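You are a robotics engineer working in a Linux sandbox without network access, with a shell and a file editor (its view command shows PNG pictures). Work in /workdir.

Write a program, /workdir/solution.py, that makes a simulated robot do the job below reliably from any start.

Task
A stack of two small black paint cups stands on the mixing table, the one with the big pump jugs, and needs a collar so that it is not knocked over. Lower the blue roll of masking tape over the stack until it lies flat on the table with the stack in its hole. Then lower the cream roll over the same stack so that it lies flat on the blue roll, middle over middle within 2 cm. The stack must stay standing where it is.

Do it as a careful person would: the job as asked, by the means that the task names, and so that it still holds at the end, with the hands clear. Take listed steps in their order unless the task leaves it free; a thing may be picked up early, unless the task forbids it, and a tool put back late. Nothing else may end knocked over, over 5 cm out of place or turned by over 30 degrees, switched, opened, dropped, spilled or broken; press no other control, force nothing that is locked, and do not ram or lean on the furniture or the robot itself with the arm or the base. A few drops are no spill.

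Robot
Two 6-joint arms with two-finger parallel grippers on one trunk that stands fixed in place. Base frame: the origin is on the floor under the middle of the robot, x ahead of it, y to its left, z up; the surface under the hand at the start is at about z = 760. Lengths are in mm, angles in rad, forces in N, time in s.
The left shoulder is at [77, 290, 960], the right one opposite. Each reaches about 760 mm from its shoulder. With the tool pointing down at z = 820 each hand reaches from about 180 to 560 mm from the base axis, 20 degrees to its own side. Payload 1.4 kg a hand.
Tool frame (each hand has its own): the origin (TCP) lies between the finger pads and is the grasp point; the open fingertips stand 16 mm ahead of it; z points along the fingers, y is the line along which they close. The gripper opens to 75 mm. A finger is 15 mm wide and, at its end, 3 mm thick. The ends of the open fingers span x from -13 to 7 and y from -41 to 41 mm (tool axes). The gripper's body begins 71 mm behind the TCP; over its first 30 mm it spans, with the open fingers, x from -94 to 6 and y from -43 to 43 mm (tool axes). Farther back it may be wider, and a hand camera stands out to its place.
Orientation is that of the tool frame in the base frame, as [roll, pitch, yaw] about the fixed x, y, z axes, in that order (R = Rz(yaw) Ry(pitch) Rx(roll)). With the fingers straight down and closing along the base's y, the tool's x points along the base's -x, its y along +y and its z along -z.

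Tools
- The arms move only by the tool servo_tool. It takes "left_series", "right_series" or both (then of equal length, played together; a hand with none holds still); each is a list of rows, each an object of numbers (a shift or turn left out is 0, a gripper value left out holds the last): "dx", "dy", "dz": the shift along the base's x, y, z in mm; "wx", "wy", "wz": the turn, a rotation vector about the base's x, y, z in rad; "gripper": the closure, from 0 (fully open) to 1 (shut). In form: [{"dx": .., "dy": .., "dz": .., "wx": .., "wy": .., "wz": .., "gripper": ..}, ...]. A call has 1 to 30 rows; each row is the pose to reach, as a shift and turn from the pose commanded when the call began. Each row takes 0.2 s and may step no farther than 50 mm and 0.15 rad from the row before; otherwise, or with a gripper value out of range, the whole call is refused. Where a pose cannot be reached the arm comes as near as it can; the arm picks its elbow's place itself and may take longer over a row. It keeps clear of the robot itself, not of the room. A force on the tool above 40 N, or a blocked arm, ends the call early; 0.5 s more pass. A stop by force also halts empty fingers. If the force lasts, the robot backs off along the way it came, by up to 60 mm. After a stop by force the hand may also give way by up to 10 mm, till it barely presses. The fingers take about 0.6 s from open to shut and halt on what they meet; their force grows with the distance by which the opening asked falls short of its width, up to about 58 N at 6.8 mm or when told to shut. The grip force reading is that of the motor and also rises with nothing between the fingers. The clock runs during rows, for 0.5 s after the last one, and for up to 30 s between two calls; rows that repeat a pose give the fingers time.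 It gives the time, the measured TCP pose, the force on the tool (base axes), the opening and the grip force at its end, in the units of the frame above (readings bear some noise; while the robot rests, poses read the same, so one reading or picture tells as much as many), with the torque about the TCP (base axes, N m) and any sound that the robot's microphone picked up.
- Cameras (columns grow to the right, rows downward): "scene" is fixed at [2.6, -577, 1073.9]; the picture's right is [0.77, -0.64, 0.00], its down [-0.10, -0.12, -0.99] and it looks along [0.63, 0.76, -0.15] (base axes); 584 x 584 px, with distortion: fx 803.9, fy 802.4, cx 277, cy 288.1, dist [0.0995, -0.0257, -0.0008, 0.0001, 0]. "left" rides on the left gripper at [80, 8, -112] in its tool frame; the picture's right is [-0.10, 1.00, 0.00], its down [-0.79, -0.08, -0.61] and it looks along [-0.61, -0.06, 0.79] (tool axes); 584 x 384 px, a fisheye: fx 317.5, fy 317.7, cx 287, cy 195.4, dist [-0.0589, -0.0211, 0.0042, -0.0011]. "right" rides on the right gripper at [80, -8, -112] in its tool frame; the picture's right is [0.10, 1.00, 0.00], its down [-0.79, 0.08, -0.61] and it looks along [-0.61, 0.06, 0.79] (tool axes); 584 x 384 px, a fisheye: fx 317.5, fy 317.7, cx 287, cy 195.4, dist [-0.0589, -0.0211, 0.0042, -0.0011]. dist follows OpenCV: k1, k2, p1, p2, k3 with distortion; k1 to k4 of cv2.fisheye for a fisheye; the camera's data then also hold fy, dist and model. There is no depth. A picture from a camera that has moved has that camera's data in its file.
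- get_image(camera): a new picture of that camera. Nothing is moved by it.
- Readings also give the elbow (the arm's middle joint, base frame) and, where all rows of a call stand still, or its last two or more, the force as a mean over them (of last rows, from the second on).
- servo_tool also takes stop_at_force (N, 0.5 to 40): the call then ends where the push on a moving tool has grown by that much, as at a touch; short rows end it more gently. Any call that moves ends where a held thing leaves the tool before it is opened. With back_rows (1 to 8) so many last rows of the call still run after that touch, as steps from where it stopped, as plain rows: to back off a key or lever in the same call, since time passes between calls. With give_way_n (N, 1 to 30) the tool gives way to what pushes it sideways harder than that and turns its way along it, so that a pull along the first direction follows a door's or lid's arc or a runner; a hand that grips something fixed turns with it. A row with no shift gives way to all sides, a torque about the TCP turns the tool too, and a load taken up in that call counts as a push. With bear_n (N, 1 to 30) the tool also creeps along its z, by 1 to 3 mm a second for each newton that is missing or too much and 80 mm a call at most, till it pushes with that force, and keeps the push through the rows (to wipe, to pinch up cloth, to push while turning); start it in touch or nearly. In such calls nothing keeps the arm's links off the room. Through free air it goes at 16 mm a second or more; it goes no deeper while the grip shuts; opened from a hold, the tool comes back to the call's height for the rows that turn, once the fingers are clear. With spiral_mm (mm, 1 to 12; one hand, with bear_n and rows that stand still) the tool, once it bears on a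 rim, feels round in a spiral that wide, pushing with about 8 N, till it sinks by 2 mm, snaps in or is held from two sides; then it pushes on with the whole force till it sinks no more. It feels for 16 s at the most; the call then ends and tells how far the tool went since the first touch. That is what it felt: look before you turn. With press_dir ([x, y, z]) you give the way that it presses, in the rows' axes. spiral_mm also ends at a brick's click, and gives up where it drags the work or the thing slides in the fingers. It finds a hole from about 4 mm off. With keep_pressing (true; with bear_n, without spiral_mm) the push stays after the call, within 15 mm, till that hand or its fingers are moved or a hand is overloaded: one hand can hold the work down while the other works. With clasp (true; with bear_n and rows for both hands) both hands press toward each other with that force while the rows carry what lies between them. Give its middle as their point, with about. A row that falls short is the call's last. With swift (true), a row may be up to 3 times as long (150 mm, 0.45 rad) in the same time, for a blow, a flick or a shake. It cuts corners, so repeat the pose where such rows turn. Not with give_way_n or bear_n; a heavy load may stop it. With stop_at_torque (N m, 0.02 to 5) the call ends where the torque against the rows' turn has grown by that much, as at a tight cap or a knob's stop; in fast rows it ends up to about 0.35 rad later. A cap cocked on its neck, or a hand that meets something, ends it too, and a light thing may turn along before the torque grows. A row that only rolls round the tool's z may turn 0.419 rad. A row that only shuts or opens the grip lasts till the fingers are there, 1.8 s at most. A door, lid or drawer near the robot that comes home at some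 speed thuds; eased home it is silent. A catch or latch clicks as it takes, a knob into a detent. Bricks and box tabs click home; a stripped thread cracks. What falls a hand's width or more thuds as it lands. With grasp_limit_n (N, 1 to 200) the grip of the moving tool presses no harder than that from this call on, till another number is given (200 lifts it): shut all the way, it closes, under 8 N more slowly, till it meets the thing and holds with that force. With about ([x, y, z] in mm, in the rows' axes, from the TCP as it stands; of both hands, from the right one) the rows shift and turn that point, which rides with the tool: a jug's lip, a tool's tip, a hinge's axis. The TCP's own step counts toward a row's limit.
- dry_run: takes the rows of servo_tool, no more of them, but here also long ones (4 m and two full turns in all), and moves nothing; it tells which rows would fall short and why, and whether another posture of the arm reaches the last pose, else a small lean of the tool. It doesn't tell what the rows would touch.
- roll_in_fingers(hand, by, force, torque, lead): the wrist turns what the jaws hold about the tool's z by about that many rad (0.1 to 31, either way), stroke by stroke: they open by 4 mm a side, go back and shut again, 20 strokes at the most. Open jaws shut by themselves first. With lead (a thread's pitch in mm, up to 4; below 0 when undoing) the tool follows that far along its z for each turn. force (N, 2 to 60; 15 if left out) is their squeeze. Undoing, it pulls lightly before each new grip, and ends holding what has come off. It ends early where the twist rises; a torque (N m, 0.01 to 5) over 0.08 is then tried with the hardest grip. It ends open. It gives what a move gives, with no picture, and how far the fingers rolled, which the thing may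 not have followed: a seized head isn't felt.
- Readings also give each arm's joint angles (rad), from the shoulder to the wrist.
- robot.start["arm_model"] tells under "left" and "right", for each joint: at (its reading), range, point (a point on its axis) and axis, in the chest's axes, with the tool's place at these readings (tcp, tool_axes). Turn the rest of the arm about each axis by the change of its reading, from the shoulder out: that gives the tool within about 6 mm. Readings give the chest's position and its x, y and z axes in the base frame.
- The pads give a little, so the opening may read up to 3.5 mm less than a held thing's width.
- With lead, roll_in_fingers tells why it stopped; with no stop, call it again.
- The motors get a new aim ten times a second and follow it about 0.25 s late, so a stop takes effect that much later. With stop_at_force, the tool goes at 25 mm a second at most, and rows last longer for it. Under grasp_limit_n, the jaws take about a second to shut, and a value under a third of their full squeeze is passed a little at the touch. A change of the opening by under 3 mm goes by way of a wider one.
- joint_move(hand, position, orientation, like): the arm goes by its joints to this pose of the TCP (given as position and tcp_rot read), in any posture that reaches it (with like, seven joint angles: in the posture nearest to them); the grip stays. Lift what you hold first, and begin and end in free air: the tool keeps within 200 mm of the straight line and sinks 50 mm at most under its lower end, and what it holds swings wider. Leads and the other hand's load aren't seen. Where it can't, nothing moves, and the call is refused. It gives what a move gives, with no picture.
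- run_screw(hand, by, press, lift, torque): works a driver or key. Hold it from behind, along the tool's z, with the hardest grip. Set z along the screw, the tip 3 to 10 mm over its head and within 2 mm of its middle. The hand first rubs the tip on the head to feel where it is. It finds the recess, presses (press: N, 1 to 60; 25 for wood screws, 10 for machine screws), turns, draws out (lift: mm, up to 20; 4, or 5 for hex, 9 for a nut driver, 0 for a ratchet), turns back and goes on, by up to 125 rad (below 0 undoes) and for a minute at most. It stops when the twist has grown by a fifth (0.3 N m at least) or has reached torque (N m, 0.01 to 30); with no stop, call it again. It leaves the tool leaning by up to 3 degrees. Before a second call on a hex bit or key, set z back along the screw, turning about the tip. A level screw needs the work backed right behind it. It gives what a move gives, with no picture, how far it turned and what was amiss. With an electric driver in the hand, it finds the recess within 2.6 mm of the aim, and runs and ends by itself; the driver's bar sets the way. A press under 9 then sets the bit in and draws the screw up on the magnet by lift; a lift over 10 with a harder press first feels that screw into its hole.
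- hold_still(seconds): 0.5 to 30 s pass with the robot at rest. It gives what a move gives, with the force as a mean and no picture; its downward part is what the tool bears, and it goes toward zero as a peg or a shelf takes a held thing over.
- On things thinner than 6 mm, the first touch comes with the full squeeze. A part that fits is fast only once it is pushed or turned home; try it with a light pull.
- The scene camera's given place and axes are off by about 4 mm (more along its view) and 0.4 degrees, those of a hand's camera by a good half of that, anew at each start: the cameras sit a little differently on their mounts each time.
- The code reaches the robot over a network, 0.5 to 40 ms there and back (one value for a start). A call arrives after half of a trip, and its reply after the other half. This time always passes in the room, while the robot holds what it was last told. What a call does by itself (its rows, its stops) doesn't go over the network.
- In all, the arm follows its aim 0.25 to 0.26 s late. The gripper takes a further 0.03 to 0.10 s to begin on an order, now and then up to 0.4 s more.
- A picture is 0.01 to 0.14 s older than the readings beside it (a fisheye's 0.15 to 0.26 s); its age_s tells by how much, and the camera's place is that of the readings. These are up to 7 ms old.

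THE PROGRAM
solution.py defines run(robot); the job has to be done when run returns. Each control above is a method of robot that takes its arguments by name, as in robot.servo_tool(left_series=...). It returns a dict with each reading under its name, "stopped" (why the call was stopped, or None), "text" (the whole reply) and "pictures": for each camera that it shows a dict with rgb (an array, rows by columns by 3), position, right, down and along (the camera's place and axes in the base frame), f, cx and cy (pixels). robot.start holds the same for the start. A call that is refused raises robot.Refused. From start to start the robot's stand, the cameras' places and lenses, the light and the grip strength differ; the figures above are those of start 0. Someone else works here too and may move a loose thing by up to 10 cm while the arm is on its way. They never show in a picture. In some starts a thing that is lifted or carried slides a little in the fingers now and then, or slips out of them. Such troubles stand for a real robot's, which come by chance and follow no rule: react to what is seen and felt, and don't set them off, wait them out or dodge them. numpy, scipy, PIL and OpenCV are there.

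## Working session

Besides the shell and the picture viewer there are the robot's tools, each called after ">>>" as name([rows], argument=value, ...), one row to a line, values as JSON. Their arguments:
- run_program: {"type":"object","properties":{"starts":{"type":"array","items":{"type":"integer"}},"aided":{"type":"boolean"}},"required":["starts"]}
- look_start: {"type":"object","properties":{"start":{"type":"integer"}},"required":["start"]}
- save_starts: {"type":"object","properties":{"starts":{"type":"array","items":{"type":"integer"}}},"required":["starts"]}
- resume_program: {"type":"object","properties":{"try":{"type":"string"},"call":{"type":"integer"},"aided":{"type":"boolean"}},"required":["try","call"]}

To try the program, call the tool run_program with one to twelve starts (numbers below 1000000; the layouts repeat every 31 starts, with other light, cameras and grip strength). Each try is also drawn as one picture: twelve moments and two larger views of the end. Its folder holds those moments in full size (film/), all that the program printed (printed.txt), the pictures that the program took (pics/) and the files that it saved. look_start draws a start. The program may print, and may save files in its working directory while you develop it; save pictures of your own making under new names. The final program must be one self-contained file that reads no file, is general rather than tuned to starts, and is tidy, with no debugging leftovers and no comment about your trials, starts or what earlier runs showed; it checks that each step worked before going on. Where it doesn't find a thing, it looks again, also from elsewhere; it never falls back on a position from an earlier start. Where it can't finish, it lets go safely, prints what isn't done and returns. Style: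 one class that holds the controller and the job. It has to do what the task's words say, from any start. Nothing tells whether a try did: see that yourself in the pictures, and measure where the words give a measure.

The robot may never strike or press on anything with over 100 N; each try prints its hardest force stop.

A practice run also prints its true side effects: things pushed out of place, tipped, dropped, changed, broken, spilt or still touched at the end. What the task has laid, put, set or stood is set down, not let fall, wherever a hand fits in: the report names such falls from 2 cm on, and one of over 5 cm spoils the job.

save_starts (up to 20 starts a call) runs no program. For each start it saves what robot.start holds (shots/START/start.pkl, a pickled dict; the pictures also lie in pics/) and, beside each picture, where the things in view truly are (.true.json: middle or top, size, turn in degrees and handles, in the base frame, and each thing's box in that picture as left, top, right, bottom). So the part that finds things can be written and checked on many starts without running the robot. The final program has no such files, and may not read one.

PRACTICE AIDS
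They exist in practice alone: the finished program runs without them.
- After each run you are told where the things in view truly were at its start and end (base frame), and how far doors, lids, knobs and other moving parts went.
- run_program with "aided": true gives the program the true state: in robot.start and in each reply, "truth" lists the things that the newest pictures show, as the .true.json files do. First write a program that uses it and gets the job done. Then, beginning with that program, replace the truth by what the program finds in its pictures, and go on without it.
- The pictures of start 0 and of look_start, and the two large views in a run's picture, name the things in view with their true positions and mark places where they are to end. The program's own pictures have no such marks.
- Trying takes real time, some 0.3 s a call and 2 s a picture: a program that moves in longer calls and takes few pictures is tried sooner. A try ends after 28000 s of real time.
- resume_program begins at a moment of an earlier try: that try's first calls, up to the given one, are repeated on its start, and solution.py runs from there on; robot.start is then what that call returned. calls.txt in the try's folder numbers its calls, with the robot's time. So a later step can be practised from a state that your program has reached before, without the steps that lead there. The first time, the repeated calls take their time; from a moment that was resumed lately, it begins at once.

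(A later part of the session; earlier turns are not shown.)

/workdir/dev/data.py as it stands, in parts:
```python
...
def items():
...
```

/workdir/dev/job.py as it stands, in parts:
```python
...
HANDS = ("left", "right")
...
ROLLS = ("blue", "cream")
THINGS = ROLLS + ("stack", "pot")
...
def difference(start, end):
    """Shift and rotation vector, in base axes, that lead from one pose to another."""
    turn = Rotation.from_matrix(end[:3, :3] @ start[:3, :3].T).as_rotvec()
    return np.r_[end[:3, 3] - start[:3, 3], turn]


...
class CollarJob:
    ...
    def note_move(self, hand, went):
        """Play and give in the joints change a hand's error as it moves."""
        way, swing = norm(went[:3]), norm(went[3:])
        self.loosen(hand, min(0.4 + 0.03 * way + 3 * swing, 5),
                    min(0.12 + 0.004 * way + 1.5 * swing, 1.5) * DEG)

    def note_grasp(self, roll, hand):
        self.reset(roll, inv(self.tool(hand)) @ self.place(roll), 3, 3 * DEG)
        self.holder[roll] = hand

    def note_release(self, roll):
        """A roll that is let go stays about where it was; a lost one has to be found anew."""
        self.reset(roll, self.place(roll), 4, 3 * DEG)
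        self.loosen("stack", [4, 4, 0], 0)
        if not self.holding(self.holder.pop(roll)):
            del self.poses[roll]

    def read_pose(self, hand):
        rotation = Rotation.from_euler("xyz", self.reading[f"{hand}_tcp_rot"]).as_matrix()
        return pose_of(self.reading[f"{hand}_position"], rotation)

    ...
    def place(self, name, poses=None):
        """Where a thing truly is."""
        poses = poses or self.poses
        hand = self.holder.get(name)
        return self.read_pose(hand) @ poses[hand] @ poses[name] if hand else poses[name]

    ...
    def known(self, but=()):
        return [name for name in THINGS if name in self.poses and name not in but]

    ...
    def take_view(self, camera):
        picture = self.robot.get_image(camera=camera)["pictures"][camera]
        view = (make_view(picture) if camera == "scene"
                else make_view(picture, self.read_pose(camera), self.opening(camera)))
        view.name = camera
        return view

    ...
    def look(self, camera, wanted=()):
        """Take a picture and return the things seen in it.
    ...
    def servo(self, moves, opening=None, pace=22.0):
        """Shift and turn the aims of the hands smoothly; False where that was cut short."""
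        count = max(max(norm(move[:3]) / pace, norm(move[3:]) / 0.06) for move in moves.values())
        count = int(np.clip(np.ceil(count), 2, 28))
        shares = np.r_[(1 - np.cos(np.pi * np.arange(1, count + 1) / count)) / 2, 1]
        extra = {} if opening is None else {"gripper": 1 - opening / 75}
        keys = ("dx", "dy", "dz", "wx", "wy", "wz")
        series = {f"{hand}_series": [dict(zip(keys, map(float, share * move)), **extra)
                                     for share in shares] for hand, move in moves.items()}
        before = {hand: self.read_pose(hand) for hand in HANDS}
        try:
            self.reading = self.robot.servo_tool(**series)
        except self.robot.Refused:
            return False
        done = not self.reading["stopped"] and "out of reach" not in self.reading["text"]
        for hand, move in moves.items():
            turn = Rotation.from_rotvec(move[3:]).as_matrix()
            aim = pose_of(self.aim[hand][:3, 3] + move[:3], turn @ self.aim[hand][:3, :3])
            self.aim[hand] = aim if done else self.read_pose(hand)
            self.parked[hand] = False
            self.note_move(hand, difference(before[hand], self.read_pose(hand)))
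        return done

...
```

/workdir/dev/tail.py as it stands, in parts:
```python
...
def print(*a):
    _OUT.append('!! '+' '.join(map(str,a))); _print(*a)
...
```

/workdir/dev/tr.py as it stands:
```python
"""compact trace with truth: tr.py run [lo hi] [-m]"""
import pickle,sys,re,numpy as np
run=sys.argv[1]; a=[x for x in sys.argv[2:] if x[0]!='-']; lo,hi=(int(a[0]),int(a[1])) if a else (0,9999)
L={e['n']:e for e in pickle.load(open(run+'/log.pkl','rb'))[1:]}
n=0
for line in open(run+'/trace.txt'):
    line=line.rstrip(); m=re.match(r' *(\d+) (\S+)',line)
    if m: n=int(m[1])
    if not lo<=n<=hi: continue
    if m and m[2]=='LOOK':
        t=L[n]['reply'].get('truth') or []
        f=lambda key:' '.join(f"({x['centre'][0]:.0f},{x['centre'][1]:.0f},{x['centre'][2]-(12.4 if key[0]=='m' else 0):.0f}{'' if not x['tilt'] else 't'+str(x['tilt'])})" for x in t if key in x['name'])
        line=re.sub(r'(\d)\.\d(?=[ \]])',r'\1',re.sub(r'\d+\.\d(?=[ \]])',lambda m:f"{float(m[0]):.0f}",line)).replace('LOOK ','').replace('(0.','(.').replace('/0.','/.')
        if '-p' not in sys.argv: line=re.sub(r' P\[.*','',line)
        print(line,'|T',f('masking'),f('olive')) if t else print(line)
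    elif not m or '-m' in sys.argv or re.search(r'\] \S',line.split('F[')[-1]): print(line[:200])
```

>>> run_program(starts=[19,20,21,22,23,24,25,26,27,28,29,30], aided=true)

```text
start 19: the program ran to its end; ended at 151 s after 102 calls; force stops 0; side effects: none; picture: runs/018_start19/film.png
truly, at the start (base frame, mm): masking tape middle [540.0, -60.0, 788.0], turned -90.0 degrees; mixing table top [615.0, -581.0, 760.0], turned -90.0 degrees; masking tape middle [570.0, 60.0, 788.0], turned -90.0 degrees; cup lid middle [390.0, -150.0, 809.0], turned -90.0 degrees; small cup of olive paint middle [390.0, -150.0, 796.0], turned -90.0 degrees; cup lid middle [390.0, -150.0, 784.0], turned -90.0 degrees; small cup of olive paint middle [390.0, -150.0, 771.0], turned -90.0 degrees; wide brush middle [533.0, -214.0, 873.0], turned -2.0 degrees; round brush middle [583.0, -187.0, 872.0], turned -122.0 degrees; flat brush middle [581.0, -244.0, 872.0], turned 119.0 degrees; brush pot middle [565.0, -215.0, 815.0], turned -90.0 degrees; small canvas middle [570.0, 0.0, 768.0], turned 0.0 degrees; stir stick middle [485.0, -440.0, 761.0], turned -88.0 degrees; mixing cup of blue paint middle [610.0, -330.0, 775.0], turned -12.0 degrees; mixing cup of coral paint middle [550.0, -410.0, 775.0], turned 67.0 degrees
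truly, at the end (base frame, mm): masking tape middle [384.0, -153.0, 772.0], turned -99.0 degrees; mixing table top [615.0, -581.0, 760.0], turned -90.0 degrees; masking tape middle [389.0, -152.0, 797.0], turned -120.0 degrees; cup lid middle [395.0, -148.0, 809.0], turned -90.0 degrees; small cup of olive paint middle [395.0, -148.0, 796.0], turned -90.0 degrees; wide brush middle [533.0, -214.0, 873.0], turned -2.0 degrees; stir stick middle [485.0, -440.0, 761.0], turned -88.0 degrees; flat brush middle [581.0, -244.0, 872.0], turned 119.0 degrees; round brush middle [583.0, -187.0, 872.0], turned -122.0 degrees; mixing cup of coral paint middle [550.0, -410.0, 775.0], turned 67.0 degrees; brush pot middle [565.0, -215.0, 815.0], turned -90.0 degrees; mixing cup of blue paint middle [610.0, -330.0, 775.0], turned -12.0 degrees; mixing cup of white paint middle [545.0, -570.0, 775.0], turned 179.0 degrees; mixing cup of yellow paint middle [605.0, -490.0, 775.0], turned -26.0 degrees; cup lid middle [674.0, 428.0, 822.0], turned 4.0 degrees; cup of black paint middle [674.0, 428.0, 806.0], turned 4.0 degrees
Done: both rolls lie flat round the stack.

start 20: the program ran to its end; ended at 156 s after 100 calls; force stops 0; side effects: none; picture: runs/018_start20/film.png
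truly, at the start (base frame, mm): masking tape middle [540.0, -10.0, 788.0], turned -90.0 degrees; mixing table top [615.0, -531.0, 760.0], turned -90.0 degrees; masking tape middle [570.0, 110.0, 788.0], turned -90.0 degrees; cup lid middle [390.0, -100.0, 809.0], turned -90.0 degrees; small cup of olive paint middle [390.0, -100.0, 796.0], turned -90.0 degrees; cup lid middle [390.0, -100.0, 784.0], turned -90.0 degrees; small cup of olive paint middle [390.0, -100.0, 771.0], turned -90.0 degrees; wide brush middle [533.0, -164.0, 873.0], turned -2.0 degrees; round brush middle [583.0, -137.0, 872.0], turned -122.0 degrees; flat brush middle [581.0, -194.0, 872.0], turned 119.0 degrees; brush pot middle [565.0, -165.0, 815.0], turned -90.0 degrees; small canvas middle [570.0, 50.0, 768.0], turned 0.0 degrees; stir stick middle [485.0, -390.0, 761.0], turned -88.0 degrees; mixing cup of coral paint middle [550.0, -360.0, 775.0], turned 67.0 degrees; mixing cup of blue paint middle [610.0, -280.0, 775.0], turned -12.0 degrees
truly, at the end (base frame, mm): masking tape middle [384.0, -105.0, 772.0], turned -98.0 degrees; mixing table top [615.0, -531.0, 760.0], turned -90.0 degrees; masking tape middle [391.0, -103.0, 797.0], turned -116.0 degrees; stir stick middle [485.0, -390.0, 761.0], turned -88.0 degrees; cup lid middle [394.0, -98.0, 809.0], turned -90.0 degrees; wide brush middle [533.0, -164.0, 873.0], turned -2.0 degrees; small cup of olive paint middle [394.0, -98.0, 796.0], turned -90.0 degrees; mixing cup of coral paint middle [550.0, -360.0, 775.0], turned 67.0 degrees; flat brush middle [581.0, -194.0, 872.0], turned 119.0 degrees; round brush middle [583.0, -137.0, 872.0], turned -122.0 degrees; brush pot middle [565.0, -165.0, 815.0], turned -90.0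 degrees; mixing cup of white paint middle [545.0, -520.0, 775.0], turned 179.0 degrees; mixing cup of blue paint middle [610.0, -280.0, 775.0], turned -12.0 degrees; mixing cup of yellow paint middle [605.0, -440.0, 775.0], turned -26.0 degrees; water cup middle [550.0, -625.0, 803.0], turned -90.0 degrees
Done: both rolls lie flat round the stack.

start 21: the program ran to its end; ended at 152 s after 98 calls; force stops 0; side effects: none; picture: runs/018_start21/film.png
truly, at the start (base frame, mm): masking tape middle [540.0, -60.0, 788.0], turned -90.0 degrees; mixing table top [615.0, -581.0, 760.0], turned -90.0 degrees; masking tape middle [570.0, 60.0, 788.0], turned -90.0 degrees; cup lid middle [390.0, -150.0, 809.0], turned -90.0 degrees; small cup of olive paint middle [390.0, -150.0, 796.0], turned -90.0 degrees; cup lid middle [390.0, -150.0, 784.0], turned -90.0 degrees; small cup of olive paint middle [390.0, -150.0, 771.0], turned -90.0 degrees; wide brush middle [533.0, -214.0, 873.0], turned -2.0 degrees; round brush middle [583.0, -187.0, 872.0], turned -122.0 degrees; flat brush middle [581.0, -244.0, 872.0], turned 119.0 degrees; brush pot middle [565.0, -215.0, 815.0], turned -90.0 degrees; stir stick middle [485.0, -440.0, 761.0], turned -88.0 degrees; small canvas middle [570.0, 0.0, 768.0], turned 0.0 degrees; mixing cup of blue paint middle [610.0, -330.0, 775.0], turned -12.0 degrees; mixing cup of coral paint middle [550.0, -410.0, 775.0], turned 67.0 degrees; spare cup of pink paint middle [705.0, -265.0, 775.0], turned -111.0 degrees
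truly, at the end (base frame, mm): masking tape middle [384.0, -154.0, 772.0], turned -109.0 degrees; mixing table top [615.0, -581.0, 760.0], turned -90.0 degrees; masking tape middle [385.0, -152.0, 797.0], turned -120.0 degrees; cup lid middle [390.0, -150.0, 809.0], turned -90.0 degrees; small cup of olive paint middle [390.0, -150.0, 796.0], turned -90.0 degrees; wide brush middle [533.0, -214.0, 873.0], turned -2.0 degrees; stir stick middle [485.0, -440.0, 761.0], turned -88.0 degrees; flat brush middle [581.0, -244.0, 872.0], turned 119.0 degrees; round brush middle [583.0, -187.0, 872.0], turned -122.0 degrees; mixing cup of coral paint middle [550.0, -410.0, 775.0], turned 67.0 degrees; brush pot middle [565.0, -215.0, 815.0], turned -90.0 degrees; mixing cup of blue paint middle [610.0, -330.0, 775.0], turned -12.0 degrees; mixing cup of white paint middle [545.0, -570.0, 775.0], turned 179.0 degrees; mixing cup of yellow paint middle [605.0, -490.0, 775.0], turned -26.0 degrees; cup lid middle [674.0, 428.0, 822.0], turned 4.0 degrees; cup of black paint middle [674.0, 428.0, 806.0], turned 4.0 degrees
Done: both rolls lie flat round the stack.

start 22: the program ran to its end; ended at 143 s after 100 calls; force stops 0; side effects: none; picture: runs/018_start22/film.png
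truly, at the start (base frame, mm): masking tape middle [540.0, -10.0, 788.0], turned -90.0 degrees; mixing table top [615.0, -531.0, 760.0], turned -90.0 degrees; masking tape middle [570.0, 110.0, 788.0], turned -90.0 degrees; cup lid middle [390.0, -100.0, 809.0], turned -90.0 degrees; small cup of olive paint middle [390.0, -100.0, 796.0], turned -90.0 degrees; cup lid middle [390.0, -100.0, 784.0], turned -90.0 degrees; small cup of olive paint middle [390.0, -100.0, 771.0], turned -90.0 degrees; wide brush middle [533.0, -164.0, 873.0], turned -2.0 degrees; round brush middle [583.0, -137.0, 872.0], turned -122.0 degrees; flat brush middle [581.0, -194.0, 872.0], turned 119.0 degrees; brush pot middle [565.0, -165.0, 815.0], turned -90.0 degrees; small canvas middle [570.0, 50.0, 768.0], turned 0.0 degrees; stir stick middle [485.0, -390.0, 761.0], turned -88.0 degrees
truly, at the end (base frame, mm): masking tape middle [384.0, -104.0, 772.0], turned -94.0 degrees; mixing table top [615.0, -531.0, 760.0], turned -90.0 degrees; masking tape middle [390.0, -101.0, 797.0], turned -118.0 degrees; stir stick middle [485.0, -390.0, 761.0], turned -88.0 degrees; cup lid middle [395.0, -98.0, 809.0], turned -90.0 degrees; wide brush middle [533.0, -164.0, 873.0], turned -2.0 degrees; small cup of olive paint middle [395.0, -98.0, 796.0], turned -90.0 degrees; flat brush middle [581.0, -194.0, 872.0], turned 119.0 degrees; mixing cup of coral paint middle [550.0, -360.0, 775.0], turned 67.0 degrees; round brush middle [583.0, -137.0, 872.0], turned -122.0 degrees; brush pot middle [565.0, -165.0, 815.0], turned -90.0 degrees; mixing cup of white paint middle [545.0, -520.0, 775.0], turned 179.0 degrees; mixing cup of blue paint middle [610.0, -280.0, 775.0], turned -12.0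 degrees; mixing cup of yellow paint middle [605.0, -440.0, 775.0], turned -26.0 degrees; water cup middle [550.0, -625.0, 803.0], turned -90.0 degrees; cup lid middle [674.0, 478.0, 822.0], turned 4.0 degrees
Done: both rolls lie flat round the stack.

start 23: the program ran to its end; ended at 157 s after 100 calls; force stops 0; side effects: none; picture: runs/018_start23/film.png
truly, at the start (base frame, mm): masking tape middle [540.0, -10.0, 788.0], turned -90.0 degrees; mixing table top [615.0, -531.0, 760.0], turned -90.0 degrees; masking tape middle [570.0, 110.0, 788.0], turned -90.0 degrees; cup lid middle [390.0, -100.0, 809.0], turned -90.0 degrees; small cup of olive paint middle [390.0, -100.0, 796.0], turned -90.0 degrees; cup lid middle [390.0, -100.0, 784.0], turned -90.0 degrees; small cup of olive paint middle [390.0, -100.0, 771.0], turned -90.0 degrees; wide brush middle [533.0, -164.0, 873.0], turned -2.0 degrees; round brush middle [583.0, -137.0, 872.0], turned -122.0 degrees; flat brush middle [581.0, -194.0, 872.0], turned 119.0 degrees; brush pot middle [565.0, -165.0, 815.0], turned -90.0 degrees; small canvas middle [570.0, 50.0, 768.0], turned 0.0 degrees; stir stick middle [485.0, -390.0, 761.0], turned -88.0 degrees; mixing cup of coral paint middle [550.0, -360.0, 775.0], turned 67.0 degrees; mixing cup of blue paint middle [610.0, -280.0, 775.0], turned -12.0 degrees
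truly, at the end (base frame, mm): masking tape middle [385.0, -103.0, 772.0], turned -97.0 degrees; mixing table top [615.0, -531.0, 760.0], turned -90.0 degrees; masking tape middle [391.0, -102.0, 797.0], turned -121.0 degrees; stir stick middle [485.0, -390.0, 761.0], turned -88.0 degrees; cup lid middle [396.0, -97.0, 809.0], turned -91.0 degrees; wide brush middle [533.0, -164.0, 873.0], turned -2.0 degrees; small cup of olive paint middle [396.0, -97.0, 796.0], turned -91.0 degrees; mixing cup of coral paint middle [550.0, -360.0, 775.0], turned 67.0 degrees; flat brush middle [581.0, -194.0, 872.0], turned 119.0 degrees; round brush middle [583.0, -137.0, 872.0], turned -122.0 degrees; brush pot middle [565.0, -165.0, 815.0], turned -90.0 degrees; mixing cup of white paint middle [545.0, -520.0, 775.0], turned 179.0 degrees; mixing cup of blue paint middle [610.0, -280.0, 775.0], turned -12.0 degrees; mixing cup of yellow paint middle [605.0, -440.0, 775.0], turned -26.0 degrees; water cup middle [550.0, -625.0, 803.0], turned -90.0 degrees; cup lid middle [674.0, 478.0, 822.0], turned 4.0 degrees
Done: both rolls lie flat round the stack.

start 24: the program ran to its end; ended at 154 s after 98 calls; force stops 0; side effects: none; picture: runs/018_start24/film.png
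truly, at the start (base frame, mm): masking tape middle [540.0, -10.0, 788.0], turned -90.0 degrees; mixing table top [615.0, -531.0, 760.0], turned -90.0 degrees; masking tape middle [570.0, 110.0, 788.0], turned -90.0 degrees; cup lid middle [390.0, -100.0, 809.0], turned -90.0 degrees; small cup of olive paint middle [390.0, -100.0, 796.0], turned -90.0 degrees; cup lid middle [390.0, -100.0, 784.0], turned -90.0 degrees; small cup of olive paint middle [390.0, -100.0, 771.0], turned -90.0 degrees; wide brush middle [533.0, -164.0, 873.0], turned -2.0 degrees; round brush middle [583.0, -137.0, 872.0], turned -122.0 degrees; flat brush middle [581.0, -194.0, 872.0], turned 119.0 degrees; brush pot middle [565.0, -165.0, 815.0], turned -90.0 degrees; small canvas middle [570.0, 50.0, 768.0], turned 0.0 degrees; stir stick middle [485.0, -390.0, 761.0], turned -88.0 degrees; mixing cup of coral paint middle [550.0, -360.0, 775.0], turned 67.0 degrees; mixing cup of blue paint middle [610.0, -280.0, 775.0], turned -12.0 degrees
truly, at the end (base frame, mm): masking tape middle [383.0, -104.0, 772.0], turned -103.0 degrees; mixing table top [615.0, -531.0, 760.0], turned -90.0 degrees; masking tape middle [390.0, -103.0, 797.0], turned -121.0 degrees; stir stick middle [485.0, -390.0, 761.0], turned -88.0 degrees; cup lid middle [394.0, -98.0, 809.0], turned -90.0 degrees; wide brush middle [533.0, -164.0, 873.0], turned -2.0 degrees; small cup of olive paint middle [394.0, -98.0, 796.0], turned -90.0 degrees; flat brush middle [581.0, -194.0, 872.0], turned 119.0 degrees; mixing cup of coral paint middle [550.0, -360.0, 775.0], turned 67.0 degrees; round brush middle [583.0, -137.0, 872.0], turned -122.0 degrees; brush pot middle [565.0, -165.0, 815.0], turned -90.0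 degrees; mixing cup of white paint middle [545.0, -520.0, 775.0], turned 179.0 degrees; mixing cup of blue paint middle [610.0, -280.0, 775.0], turned -12.0 degrees; mixing cup of yellow paint middle [605.0, -440.0, 775.0], turned -26.0 degrees; water cup middle [550.0, -625.0, 803.0], turned -90.0 degrees
Done: both rolls lie flat round the stack.

start 25: the program ran to its end; ended at 150 s after 100 calls; force stops 0; side effects: none; picture: runs/018_start25/film.png
truly, at the start (base frame, mm): masking tape middle [540.0, -10.0, 788.0], turned -90.0 degrees; mixing table top [615.0, -531.0, 760.0], turned -90.0 degrees; masking tape middle [570.0, 110.0, 788.0], turned -90.0 degrees; cup lid middle [390.0, -100.0, 809.0], turned -90.0 degrees; small cup of olive paint middle [390.0, -100.0, 796.0], turned -90.0 degrees; cup lid middle [390.0, -100.0, 784.0], turned -90.0 degrees; wide brush middle [533.0, -164.0, 873.0], turned -2.0 degrees; small cup of olive paint middle [390.0, -100.0, 771.0], turned -90.0 degrees; flat brush middle [581.0, -194.0, 872.0], turned 119.0 degrees; round brush middle [583.0, -137.0, 872.0], turned -122.0 degrees; brush pot middle [565.0, -165.0, 815.0], turned -90.0 degrees; stir stick middle [485.0, -390.0, 761.0], turned -88.0 degrees; mixing cup of coral paint middle [550.0, -360.0, 775.0], turned 67.0 degrees; mixing cup of blue paint middle [610.0, -280.0, 775.0], turned -12.0 degrees; small canvas middle [570.0, 50.0, 768.0], turned 0.0 degrees; spare cup of pink paint middle [705.0, -215.0, 775.0], turned -111.0 degrees
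truly, at the end (base frame, mm): masking tape middle [384.0, -103.0, 772.0], turned -95.0 degrees; mixing table top [615.0, -531.0, 760.0], turned -90.0 degrees; masking tape middle [388.0, -101.0, 797.0], turned -115.0 degrees; stir stick middle [485.0, -390.0, 761.0], turned -88.0 degrees; cup lid middle [393.0, -98.0, 809.0], turned -90.0 degrees; wide brush middle [533.0, -164.0, 873.0], turned -2.0 degrees; small cup of olive paint middle [393.0, -98.0, 796.0], turned -90.0 degrees; mixing cup of coral paint middle [550.0, -360.0, 775.0], turned 67.0 degrees; flat brush middle [581.0, -194.0, 872.0], turned 119.0 degrees; round brush middle [583.0, -137.0, 872.0], turned -122.0 degrees; brush pot middle [565.0, -165.0, 815.0], turned -90.0 degrees; mixing cup of white paint middle [545.0, -520.0, 775.0], turned 179.0 degrees; mixing cup of blue paint middle [610.0, -280.0, 775.0], turned -12.0 degrees; mixing cup of yellow paint middle [605.0, -440.0, 775.0], turned -26.0 degrees; water cup middle [550.0, -625.0, 803.0], turned -90.0 degrees; cup lid middle [674.0, 478.0, 822.0], turned 4.0 degrees
Done: both rolls lie flat round the stack.

start 26: the program ran to its end; ended at 188 s after 122 calls; force stops 0; side effects: none; picture: runs/018_start26/film.png
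truly, at the start (base frame, mm): masking tape middle [540.0, -10.0, 788.0], turned -90.0 degrees; mixing table top [615.0, -531.0, 760.0], turned -90.0 degrees; masking tape middle [570.0, 110.0, 788.0], turned -90.0 degrees; cup lid middle [390.0, -100.0, 809.0], turned -90.0 degrees; small cup of olive paint middle [390.0, -100.0, 796.0], turned -90.0 degrees; cup lid middle [390.0, -100.0, 784.0], turned -90.0 degrees; small cup of olive paint middle [390.0, -100.0, 771.0], turned -90.0 degrees; wide brush middle [533.0, -164.0, 873.0], turned -2.0 degrees; round brush middle [583.0, -137.0, 872.0], turned -122.0 degrees; flat brush middle [581.0, -194.0, 872.0], turned 119.0 degrees; brush pot middle [565.0, -165.0, 815.0], turned -90.0 degrees; stir stick middle [485.0, -390.0, 761.0], turned -88.0 degrees; small canvas middle [570.0, 50.0, 768.0], turned 0.0 degrees; mixing cup of coral paint middle [550.0, -360.0, 775.0], turned 67.0 degrees
truly, at the end (base frame, mm): masking tape middle [385.0, -105.0, 772.0], turned -98.0 degrees; mixing table top [615.0, -531.0, 760.0], turned -90.0 degrees; masking tape middle [390.0, -101.0, 797.0], turned -123.0 degrees; stir stick middle [485.0, -390.0, 761.0], turned -88.0 degrees; cup lid middle [395.0, -98.0, 809.0], turned -91.0 degrees; wide brush middle [533.0, -164.0, 873.0], turned -2.0 degrees; small cup of olive paint middle [395.0, -98.0, 796.0], turned -91.0 degrees; mixing cup of coral paint middle [550.0, -360.0, 775.0], turned 67.0 degrees; flat brush middle [581.0, -194.0, 872.0], turned 119.0 degrees; round brush middle [583.0, -137.0, 872.0], turned -122.0 degrees; brush pot middle [565.0, -165.0, 815.0], turned -90.0 degrees; mixing cup of white paint middle [545.0, -520.0, 775.0], turned 179.0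 degrees; mixing cup of blue paint middle [610.0, -280.0, 775.0], turned -12.0 degrees; mixing cup of yellow paint middle [605.0, -440.0, 775.0], turned -26.0 degrees; water cup middle [550.0, -625.0, 803.0], turned -90.0 degrees; cup lid middle [674.0, 478.0, 822.0], turned 4.0 degrees
Done: both rolls lie flat round the stack.

start 27: the program ran to its end; ended at 140 s after 98 calls; force stops 0; side effects: none; picture: runs/018_start27/film.png
truly, at the start (base frame, mm): masking tape middle [540.0, -10.0, 788.0], turned -90.0 degrees; mixing table top [615.0, -531.0, 760.0], turned -90.0 degrees; masking tape middle [570.0, 110.0, 788.0], turned -90.0 degrees; cup lid middle [390.0, -100.0, 809.0], turned -90.0 degrees; small cup of olive paint middle [390.0, -100.0, 796.0], turned -90.0 degrees; cup lid middle [390.0, -100.0, 784.0], turned -90.0 degrees; small cup of olive paint middle [390.0, -100.0, 771.0], turned -90.0 degrees; wide brush middle [533.0, -164.0, 873.0], turned -2.0 degrees; flat brush middle [581.0, -194.0, 872.0], turned 119.0 degrees; round brush middle [583.0, -137.0, 872.0], turned -122.0 degrees; brush pot middle [565.0, -165.0, 815.0], turned -90.0 degrees; small canvas middle [570.0, 50.0, 768.0], turned 0.0 degrees; stir stick middle [485.0, -390.0, 761.0], turned -88.0 degrees; mixing cup of coral paint middle [550.0, -360.0, 775.0], turned 67.0 degrees; mixing cup of blue paint middle [610.0, -280.0, 775.0], turned -12.0 degrees
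truly, at the end (base frame, mm): masking tape middle [384.0, -104.0, 772.0], turned -95.0 degrees; mixing table top [615.0, -531.0, 760.0], turned -90.0 degrees; masking tape middle [390.0, -100.0, 797.0], turned -121.0 degrees; stir stick middle [485.0, -390.0, 761.0], turned -88.0 degrees; cup lid middle [395.0, -98.0, 809.0], turned -91.0 degrees; wide brush middle [533.0, -164.0, 873.0], turned -2.0 degrees; small cup of olive paint middle [395.0, -98.0, 796.0], turned -91.0 degrees; mixing cup of coral paint middle [550.0, -360.0, 775.0], turned 67.0 degrees; flat brush middle [581.0, -194.0, 872.0], turned 119.0 degrees; round brush middle [583.0, -137.0, 872.0], turned -122.0 degrees; brush pot middle [565.0, -165.0, 815.0], turned -90.0 degrees; mixing cup of white paint middle [545.0, -520.0, 775.0], turned 179.0 degrees; mixing cup of blue paint middle [610.0, -280.0, 775.0], turned -12.0 degrees; mixing cup of yellow paint middle [605.0, -440.0, 775.0], turned -26.0 degrees; water cup middle [550.0, -625.0, 803.0], turned -90.0 degrees
Done: both rolls lie flat round the stack.

start 28: the program ran to its end; ended at 216 s after 122 calls; force stops 0; side effects: none; picture: runs/018_start28/film.png
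truly, at the start (base frame, mm): masking tape middle [540.0, -10.0, 788.0], turned -90.0 degrees; mixing table top [615.0, -531.0, 760.0], turned -90.0 degrees; masking tape middle [570.0, 110.0, 788.0], turned -90.0 degrees; cup lid middle [390.0, -100.0, 809.0], turned -90.0 degrees; small cup of olive paint middle [390.0, -100.0, 796.0], turned -90.0 degrees; cup lid middle [390.0, -100.0, 784.0], turned -90.0 degrees; small cup of olive paint middle [390.0, -100.0, 771.0], turned -90.0 degrees; wide brush middle [533.0, -164.0, 873.0], turned -2.0 degrees; round brush middle [583.0, -137.0, 872.0], turned -122.0 degrees; flat brush middle [581.0, -194.0, 872.0], turned 119.0 degrees; brush pot middle [565.0, -165.0, 815.0], turned -90.0 degrees; small canvas middle [570.0, 50.0, 768.0], turned 0.0 degrees; stir stick middle [485.0, -390.0, 761.0], turned -88.0 degrees; mixing cup of coral paint middle [550.0, -360.0, 775.0], turned 67.0 degrees; mixing cup of blue paint middle [610.0, -280.0, 775.0], turned -12.0 degrees; cup lid middle [700.0, 308.0, 791.0], turned -132.0 degrees
truly, at the end (base frame, mm): masking tape middle [386.0, -104.0, 772.0], turned -102.0 degrees; mixing table top [615.0, -531.0, 760.0], turned -90.0 degrees; masking tape middle [387.0, -101.0, 797.0], turned -122.0 degrees; cup lid middle [395.0, -98.0, 809.0], turned -90.0 degrees; stir stick middle [485.0, -390.0, 761.0], turned -88.0 degrees; wide brush middle [533.0, -164.0, 873.0], turned -2.0 degrees; small cup of olive paint middle [394.0, -98.0, 796.0], turned -90.0 degrees; small cup of olive paint middle [390.0, -100.0, 771.0], turned -90.0 degrees; flat brush middle [581.0, -194.0, 872.0], turned 119.0 degrees; mixing cup of coral paint middle [550.0, -360.0, 775.0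], turned 67.0 degrees; round brush middle [583.0, -137.0, 872.0], turned -122.0 degrees; brush pot middle [565.0, -165.0, 815.0], turned -90.0 degrees; mixing cup of white paint middle [545.0, -520.0, 775.0], turned 179.0 degrees; mixing cup of blue paint middle [610.0, -280.0, 775.0], turned -12.0 degrees; mixing cup of yellow paint middle [605.0, -440.0, 775.0], turned -26.0 degrees; water cup middle [550.0, -625.0, 803.0], turned -90.0 degrees
Not done: the last check (can't find the blue).

start 29: the program ran to its end; ended at 145 s after 98 calls; force stops 0; side effects: none; picture: runs/018_start29/film.png
truly, at the start (base frame, mm): masking tape middle [540.0, -10.0, 788.0], turned -90.0 degrees; mixing table top [615.0, -531.0, 760.0], turned -90.0 degrees; masking tape middle [570.0, 110.0, 788.0], turned -90.0 degrees; cup lid middle [390.0, -100.0, 809.0], turned -90.0 degrees; small cup of olive paint middle [390.0, -100.0, 796.0], turned -90.0 degrees; cup lid middle [390.0, -100.0, 784.0], turned -90.0 degrees; small cup of olive paint middle [390.0, -100.0, 771.0], turned -90.0 degrees; wide brush middle [533.0, -164.0, 873.0], turned -2.0 degrees; round brush middle [583.0, -137.0, 872.0], turned -122.0 degrees; flat brush middle [581.0, -194.0, 872.0], turned 119.0 degrees; small canvas middle [570.0, 50.0, 768.0], turned 0.0 degrees; brush pot middle [565.0, -165.0, 815.0], turned -90.0 degrees; stir stick middle [485.0, -390.0, 761.0], turned -88.0 degrees
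truly, at the end (base frame, mm): masking tape middle [383.0, -102.0, 772.0], turned -104.0 degrees; mixing table top [615.0, -531.0, 760.0], turned -90.0 degrees; masking tape middle [390.0, -99.0, 797.0], turned -123.0 degrees; stir stick middle [485.0, -390.0, 761.0], turned -88.0 degrees; cup lid middle [396.0, -97.0, 809.0], turned -90.0 degrees; wide brush middle [533.0, -164.0, 873.0], turned -2.0 degrees; small cup of olive paint middle [396.0, -97.0, 796.0], turned -90.0 degrees; mixing cup of coral paint middle [550.0, -360.0, 775.0], turned 67.0 degrees; flat brush middle [581.0, -194.0, 872.0], turned 119.0 degrees; round brush middle [583.0, -137.0, 872.0], turned -122.0 degrees; brush pot middle [565.0, -165.0, 815.0], turned -90.0 degrees; mixing cup of white paint middle [545.0, -520.0, 775.0], turned 179.0 degrees; mixing cup of blue paint middle [610.0, -280.0, 775.0], turned -12.0 degrees; mixing cup of yellow paint middle [605.0, -440.0, 775.0], turned -26.0 degrees; water cup middle [550.0, -625.0, 803.0], turned -90.0 degrees
Done: both rolls lie flat round the stack.

start 30: the program ran to its end; ended at 156 s after 98 calls; force stops 0; side effects: none; picture: runs/018_start30/film.png
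truly, at the start (base frame, mm): masking tape middle [540.0, -10.0, 788.0], turned -90.0 degrees; mixing table top [615.0, -531.0, 760.0], turned -90.0 degrees; masking tape middle [570.0, 110.0, 788.0], turned -90.0 degrees; cup lid middle [390.0, -100.0, 809.0], turned -90.0 degrees; small cup of olive paint middle [390.0, -100.0, 796.0], turned -90.0 degrees; cup lid middle [390.0, -100.0, 784.0], turned -90.0 degrees; small cup of olive paint middle [390.0, -100.0, 771.0], turned -90.0 degrees; wide brush middle [533.0, -164.0, 873.0], turned -2.0 degrees; round brush middle [583.0, -137.0, 872.0], turned -122.0 degrees; flat brush middle [581.0, -194.0, 872.0], turned 119.0 degrees; brush pot middle [565.0, -165.0, 815.0], turned -90.0 degrees; small canvas middle [570.0, 50.0, 768.0], turned 0.0 degrees; stir stick middle [485.0, -390.0, 761.0], turned -88.0 degrees; mixing cup of blue paint middle [610.0, -280.0, 775.0], turned -12.0 degrees; mixing cup of coral paint middle [550.0, -360.0, 775.0], turned 67.0 degrees; spare cup of teal paint middle [715.0, -130.0, 775.0], turned -167.0 degrees
truly, at the end (base frame, mm): masking tape middle [383.0, -104.0, 772.0], turned -101.0 degrees; mixing table top [615.0, -531.0, 760.0], turned -90.0 degrees; masking tape middle [389.0, -100.0, 797.0], turned -125.0 degrees; stir stick middle [485.0, -390.0, 761.0], turned -88.0 degrees; cup lid middle [394.0, -98.0, 809.0], turned -90.0 degrees; wide brush middle [533.0, -164.0, 873.0], turned -2.0 degrees; small cup of olive paint middle [394.0, -98.0, 796.0], turned -90.0 degrees; flat brush middle [581.0, -194.0, 872.0], turned 119.0 degrees; mixing cup of coral paint middle [550.0, -360.0, 775.0], turned 67.0 degrees; round brush middle [583.0, -137.0, 872.0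], turned -122.0 degrees; brush pot middle [565.0, -165.0, 815.0], turned -90.0 degrees; mixing cup of white paint middle [545.0, -520.0, 775.0], turned 179.0 degrees; mixing cup of blue paint middle [610.0, -280.0, 775.0], turned -12.0 degrees; mixing cup of yellow paint middle [605.0, -440.0, 775.0], turned -26.0 degrees; water cup middle [550.0, -625.0, 803.0], turned -90.0 degrees; cup lid middle [674.0, 478.0, 822.0], turned 4.0 degrees
Done: both rolls lie flat round the stack.
```

```bash
cd /workdir && python3 dev/ev.py runs/018_start* ; python3 dev/tr.py runs/018_start28 86 130
```

```text
018_start19 [b:l-1,h-57,l34] [c:l-1,h-25,l31] !! Done: both rolls lie flat round the stack.
     entry: b off 3.0 err 0.7 | c off 3.2 err 1.2  max cup tilt 0  slides 
018_start20 [b:l-1,h-51,l34] [c:l-1,h-20,l31] !! Done: both rolls lie flat round the stack.
     entry: b off 1.4 err 0.7 | c off 2.8 err 1.4  max cup tilt 0  slides 
018_start21 [b:l-1,h-47,l37] [c:l-1,h-25,l31] !! Done: both rolls lie flat round the stack.
     entry: b off 3.2 err 1.0 | c off 2.8 err 0.5  max cup tilt 0  slides 
018_start22 [b:l-1,h-53,l31] [c:l-1,h-20,l31] !! Done: both rolls lie flat round the stack.
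     entry: b off 1.0 err 0.9 | c off 2.2 err 0.9  max cup tilt 0  slides 
018_start23 [b:l-1,h-53,l31] [c:l-1,h-21,l31] !! Done: both rolls lie flat round the stack.
     entry: b off 2.2 err 0.7 | c off 7.0 err 3.5  max cup tilt 0  slides 
018_start24 [b:l-1,h-52,l31] [c:l-1,h-20,l31] !! Done: both rolls lie flat round the stack.
     entry: b off 3.0 err 0.8 | c off 4.1 err 4.3  max cup tilt 0  slides 
018_start25 [b:l-1,h-52,l31] [c:l-1,h-20,l31] !! Done: both rolls lie flat round the stack.
     entry: b off 2.2 err 1.1 | c off 3.2 err 0.2  max cup tilt 0  slides 
018_start26 [b:l-1,h-53,l34] [c:l-1,h-20,l31] 69:row 3 (left hand): LEFT [c:l-1,h-21,l31] !! Done: both rolls lie flat round the stack.
     entry: b off 1.4 err 0.6 | c off 2.8 err 0.7  max cup tilt 0  slides 
018_start27 [b:l-1,h-53,l31] [c:l-1,h-20,l31] !! Done: both rolls lie flat round the stack.
     entry: b off 2.2 err 0.8 | c off 2.8 err 0.8  max cup tilt 0  slides 
018_start28 [b:l-1,h-53,l31] [c:l-1,h-21,l31] !! Not done: the last check (can't find the blue).
     entry: b off 4.1 err 1.8 | c off 5.4 err 3.4  max cup tilt 0  slides 
018_start29 [b:l-1,h-53,l31] [c:l-1,h-20,l31] !! Done: both rolls lie flat round the stack.
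     entry: b off 1.4 err 0.5 | c off 1.4 err 1.2  max cup tilt 0  slides 
018_start30 [b:l-1,h-53,l31] [c:l-1,h-21,l31] !! Done: both rolls lie flat round the stack.
     entry: b off 1.4 err 0.9 | c off 2.8 err 1.1  max cup tilt 0  slides 
 86 left b[387 -106 760]0.3d(.84/.26) C*[388 -103 785]0.2d(.94/.74) S[397 -101 760](.82/.59) |T (386,-104,760) (387,-100,786t1) (394,-98,796) (390,-100,771)
 93 left b[387 -106 760]0.3d C[388 -103 786]0.5d(.94/.80) S[397 -101 760](.66/1.00) |T (386,-104,760) (387,-101,785) (394,-98,796) (390,-100,771)
 96 scene b[387 -106 760]0.3d(.62/.19) C[389 -103 785]0.3d(.70/.61) s[397 -101 760](.70/.42) |T (386,-104,760) (387,-101,785) (394,-98,796) (390,-100,771)
 97 left b[387 -106 760]0.4d(.74/.36) C[402 -112 771]0.2d(.99/.71) S[395 -101 760](.59/.79) |T (386,-104,760) (387,-101,785) (394,-98,796) (390,-100,771)
 98 right b[387 -106 760]0.4d(.46/.43) C[393 -96 778]0.3d(.76/.89) S[395 -99 761](.58/1.00) |T (386,-104,760) (387,-101,785) (394,-98,796)
100 left b[386 -106 760]0.5d(.76/.29) C[391 -99 780]0.2d(.93/.55) S[395 -99 762](.59/.87) |T (386,-104,760) (387,-101,785) (394,-98,796) (390,-100,771)
103 right b[387 -106 760]0.5d(.48/.30) C[392 -98 780]0.2d(.79/.94) s[396 -99 762](.39/.81) |T (386,-104,760) (387,-101,785) (394,-98,796) (390,-100,771)
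106 left b[387 -106 760]0.5d(.80/.31) C[390 -99 781]0.1d(.84/.99) S[396 -98 762](.68/.77) |T (386,-104,760) (387,-101,785) (394,-98,796) (390,-100,771)
109 right b[387 -106 760]0.5d(.60/.35) C[391 -99 781]0.2d(.75/.72) s[397 -98 762](.48/.81) |T (386,-104,760) (387,-101,785) (394,-98,796) (390,-100,771)
112 left b[387 -106 760]0.5d(.79/.25) C[390 -99 781]0.2d(.86/.73) S[397 -98 761](.57/.81) |T (386,-104,760) (387,-101,785) (394,-98,796) (390,-100,771)
115 right b[387 -105 760]0.5d(.57/.35) C[390 -99 781]0.1d(.72/.76) s[397 -98 762](.46/1.00) |T (386,-104,760) (387,-101,785) (394,-98,796) (390,-100,771)
118 left b[387 -105 760]0.5d(.19/.44) c[390 -99 781]0.2d(1.00/.22) s[397 -98 762](.73/.46) |T (386,-104,760) (387,-101,785) (394,-98,796) (390,-100,771)
121 right b[387 -105 760]0.5d(.39/.17) C[390 -99 781]0.1d(.66/.81) s[397 -98 762](.45/1.00) |T (386,-104,760) (387,-101,785) (394,-98,796) (390,-100,771)
!! Not done: the last check (can't find the blue).
```

```bash
cd /workdir && python3 dev/tr.py runs/018_start26 0 45 | cut -c1-230; cat dev/t6.py
```

```text
  2 scene B[540 -13 775]0.5d(.97/1.00) C[571 108 776]0.5d(.96/1.00) S[388 -105 760](.83/1.00) |T (540,-10,776) (570,110,776) (390,-100,796) (390,-100,771)
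  3 left B[540 -13 775]0.5d(.66/.93) C[570 108 775]0.5d(.67/1.00) S[390 -104 760](.90/1.00) |T (540,-10,776) (570,110,776) (390,-100,796) (390,-100,771)
  4 right B[541 -11 775]0.4d(.95/.95) C[571 110 775]0.6d(.94/.56) S[390 -102 760](.87/1.00) |T (540,-10,776) (570,110,776) (390,-100,796) (390,-100,771)
PLAN blue left side -1 head -53 lean 34 cost 2.4
  6 left B[541 -11 775]0.4d(.92/1.00) C[571 110 775]0.6d(.83/.62) S[390 -102 760](.89/1.00) |T (540,-10,776) (570,110,776) (390,-100,796) (390,-100,771)
  8 left B[541 -11 775]0.3d(.89/.92) c[571 110 775]0.6d(.78/.30) S[390 -102 760](.87/1.00) |T (540,-10,776) (570,110,776) (390,-100,796) (390,-100,771)
 10 left B[541 -11 775]0.3d(.87/.91) c[571 110 775]0.5d(.81/.28) S[390 -102 760](.88/1.00) |T (540,-10,776) (570,110,776) (390,-100,796) (390,-100,771)
 12 left B[541 -11 775]0.3d(.85/.93) c[571 110 775]0.5d(.74/.30) S[390 -102 760](.85/1.00) |T (540,-10,776) (570,110,776) (390,-100,796) (390,-100,771)
 14 left B[541 -11 775]0.3d(.82/.89) c[571 110 775]0.5d(.82/.29) S[390 -102 760](.87/1.00) |T (540,-10,776) (570,110,776) (390,-100,796) (390,-100,771)
 16 left B[541 -10 775]0.3d(.82/.88) c[571 110 775]0.5d(.75/.29) S[391 -102 760](.88/1.00) |T (540,-10,776) (570,110,776) (390,-100,796) (390,-100,771)
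 20 left B*[538 -6 828]3.3d(.85/.85) C[572 110 775]0.5d(.88/.30) S[391 -102 760](.90/1.00) |T (536,-6,829t3) (570,110,776) (390,-100,796) (390,-100,771)
 22 left B*[451 -32 827]2.1d(.88/.85) c[572 110 776]0.5d S[391 -102 760](.89/.92) |T (449,-31,827t2) (570,110,776) (390,-100,796) (390,-100,771)
 24 left B*[384 -95 831]1.6d(.77/.85) c[572 110 776]0.5d s[391 -102 760](.68/.25) |T (382,-93,831t1) (570,110,776) (390,-100,796) (390,-100,771)
 25 right B*[383 -94 830]2.3d(.66/1.00) C[572 110 776]0.6d(.80/.69) S[391 -102 760](.93/.69) |T (382,-93,831t1) (570,110,776) (390,-100,796) (390,-100,771)
 26 scene B*[383 -94 830]2.2d(.88/1.00) C[571 110 776]0.6d(.94/1.00) S[391 -102 759](.77/.74) |T (382,-94,831t1) (570,110,776) (390,-100,796) (390,-100,771)
LINEUP head -61 cost 2.9
 28 left B*[390 -104 831]0.5d(.77/.86) c[571 110 776]0.6d S[391 -102 759](.84/.53) |T (389,-102,831t1) (570,110,776) (390,-100,796) (390,-100,771)
 30 left B*[390 -102 820]0.1d(.78/.85) c[571 110 776]0.6d s[391 -102 759](.52/.28) |T (388,-101,820t1) (570,110,776) (390,-100,796) (390,-100,771)
 32 left B*[390 -103 814]0.1d(.78/.85) c[571 110 776]0.6d s[391 -102 759] |T (389,-102,813t1) (570,110,776) (390,-100,796) (390,-100,771)
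 34 left B*[390 -103 805]0.2d(.75/.86) c[571 110 776]0.6d s[391 -102 759](.89/.20) |T (389,-101,804t1) (570,110,776) (390,-100,796) (390,-100,771)
 36 left B*[389 -102 796]0.1d(.75/.76) c[571 110 776]0.6d s[391 -102 759](.55/.24) |T (388,-101,796t1) (570,110,776) (390,-100,796) (390,-100,771)
 38 left B*[389 -102 786]0.1d(.78/.79) c[571 110 776]0.6d s[391 -102 759](.75/.40) |T (388,-100,786t1) (570,110,776) (390,-100,796) (390,-100,771)
 40 left B*[386 -103 776]0.2d(.76/.64) c[571 110 776]0.6d S[391 -102 760](.70/.62) |T (385,-101,777t1) (570,110,776) (390,-100,796) (390,-100,771)
 42 left B*[384 -103 768]0.3d(.80/.61) c[571 110 776]0.6d S[391 -102 759](.77/.74) |T (383,-102,767t1) (570,110,776) (390,-100,796) (390,-100,771)
 44 left B*[386 -106 763]1.3d(.85/.60) c[571 110 776]0.5d S[391 -101 760](.71/.81) |T (385,-104,762t2) (570,110,776) (390,-100,796) (390,-100,771)
import sys; sys.path.insert(0,'dev')
from t2 import *
def crop(v,pose,half,size=400,gamma=.6):
    c=project(v.picture,transform(pose,np.array([0,0,25.]))); half=int(half*v.picture['f']/norm(pose[:3,3]+pose[:3,2]*25))
    k=size/(2*half); M=np.array([[k,0,size/2-k*c[0]],[0,k,size/2-k*c[1]]])
    im=cv2.warpAffine((255*(v.picture['rgb'][...,::-1]/255.)**gamma).astype(np.uint8),M,(size,size),flags=cv2.INTER_CUBIC)
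    return im[::-1,::-1].copy() if v.opening is not None else im
def view_of(e):
    c=e['camera']; v=make_view(e['reply']['pictures'][c],*(() if c=='scene' else (e['anchor'],e['opening']))); v.name=c; return v
if __name__=='__main__':
    L=pickle.load(open(sys.argv[1]+'/log.pkl','rb')); name=sys.argv[2]; ims=[]
    for n in map(int,sys.argv[3].split(',')):
        e=[e for e in L if e.get('n')==n][0]; v=view_of(e)
        fs=[f for f in e['fits'] if f['name']==name and f['fit']]
        f=max(fs,key=lambda f:f['fit']['support']) if fs else None
        pose=f['fit']['pose'] if f else inv(e['cam'])@e['places'][name]
        ims+=[crop(v,pose,50 if name=='stack' else 80),draw(v,name,pose,f['others'] if f else {})]
        cv2.putText(ims[-1],str(n),(5,25),0,.8,(0,255,255),2)
    cv2.imwrite('dev/show.png',mont(ims,4,1))
```

```bash
cd /workdir && cat > dev/replay.py <<'EOF'
"""replay logged runs through the current estimator: replay.py [-v] runs..."""
import sys; sys.path.insert(0,'dev')
import pickle,time
import job
from job import *
class Fake:
    def __init__(s,start): s.start=start; s.cur=None
    def get_image(s,camera): return s.cur
class R(CollarJob):
    def fuse(s,view,name,fit):
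        ok=super().fuse(view,name,fit)
        s.notes.append(f"{name[0]}{'+' if ok else '-GATED'}({fit.support:.2f}/{fit.share:.2f})"); return ok
    def adopt(s,view,name,fit):
        had=name in s.poses; ok=super().adopt(view,name,fit)
        if ok and had: s.notes.append(f'READOPT {name}')
        return ok
def truth_of(e,name,near):
    t=e['reply'].get('truth') or []
    if name in ROLLS: c=[np.array(x['centre'])-[0,0,12.4] for x in t if x['name']=='masking tape']
    elif name=='stack': c=[np.array([*x['centre'][:2],760]) for x in t if 'olive' in x['name'] and x['centre'][2]>783]
    else: c=[np.array([*x['centre'][:2],760]) for x in t if x['name']=='brush pot']
    return min(c,key=lambda x:norm(x-near),default=None)
def replay(run,cb):
    L=pickle.load(open(run+'/log.pkl','rb')); F=Fake(L[0]['reply']); J=R(F)
    for e in L[1:]:
        if e['kind']=='grasp': J.note_grasp(*e['a'])
        elif e['kind']=='release':
            if e['a'][0] in J.holder: J.note_release(*e['a'])
        elif e['kind']=='servo_tool':
            before={h:J.read_pose(h) for h in HANDS}; J.reading=e['reply']
            for h in HANDS:
                rows=e['kw'].get(h+'_series')
                if rows and 'dx' in rows[0]: J.note_move(h,difference(before[h],J.read_pose(h)))
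        elif e['kind']=='get_image':
            F.cur=e['reply']; J.notes=[]; seen=J.look(e['camera'],e['wanted']); cb(J,e,seen)
if __name__=='__main__':
    for run in [a for a in sys.argv[1:] if a[0]!='-']:
        out=[]; worst={n:0 for n in THINGS}
        def cb(J,e,seen):
            errs=[]
            for n in J.known():
                t=truth_of(e,n,J.place(n)[:3,3])
                if t is not None and n in seen:
                    d=J.place(n)[:3,3]-t; worst[n]=max(worst[n],norm(d)); errs.append(f"{n[0]}{np.round(d).astype(int)}")
            line=f"{e['n']} {e['camera']} {' '.join(J.notes)} | {' '.join(errs)}"
            miss=e['wanted']-seen-{'pot'}
            if '-v' in sys.argv or 'GATED' in line or 'READ' in line: out.append('   '+line)
        replay(run,cb); print(run,' '.join(f'{n[0]} {w:.0f}' for n,w in worst.items())); print('\n'.join(out),flush=True) if out else None
EOF
time python3 dev/replay.py -v runs/018_start28 | tail -16; python3 dev/t6.py runs/018_start28 cream 97,98,100,106
```

```text
   80 left c+(0.92/0.83) | c[ 6 -2  1]
   82 left c+(0.82/0.83) | c[ 5 -2  1]
   84 left c+(0.95/0.75) | c[ 5 -2  1]
   86 left c+(0.94/0.74) s+(0.82/0.59) | c[ 1 -3 -1] s[ 3 -3  0]
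   93 left p+(0.77/1.00) c+(0.94/0.80) s+(0.66/1.00) | c[ 2 -2  1] s[ 3 -3  0] p[ 3 -3  1]
   96 scene c+(0.69/0.80) p+(0.68/0.62) | c[ 2 -2  0] p[ 3 -3  1]
   97 left s+(0.59/0.79) p+(1.00/0.60) c-GATED(0.99/0.71) c-GATED(0.99/0.71) c+(0.99/0.71) READOPT cream | c[16 -8 11] s[ 1 -3  0] p[ 4 -2  0]
   98 right s+(0.58/1.00) p+(0.76/0.91) c+(0.76/0.89) | c[ 6  5 -6] s[ 1 -1  1] p[ 3 -2  0]
   100 left c+(0.93/0.55) s+(0.59/0.87) p+(0.66/0.63) | c[ 4  2 -5] s[ 1 -1  2] p[ 3 -2  0]
   103 right c+(0.79/0.94) p+(0.76/0.73) | c[ 5  3 -4] p[ 3 -1  0]
   106 left c+(0.84/0.99) s+(0.68/0.77) | c[ 3  2 -4] s[2 0 1]
   109 right c+(0.75/0.72) p+(0.77/0.93) | c[ 4  2 -4] p[ 3 -1  0]
   112 left c+(0.86/0.73) s+(0.57/0.81) | c[ 3  2 -4] s[3 0 1]
   115 right c+(0.72/0.76) p+(0.76/1.00) | c[ 3  2 -4] p[ 2 -1  0]
   118 left p+(0.73/1.00) | p[ 2 -1  0]
   121 right c+(0.66/0.81) p+(0.82/0.89) | c[ 3  2 -3] p[ 2 -1  0]
real	1m10.752s
user	1m3.876s
sys	0m1.992s
```

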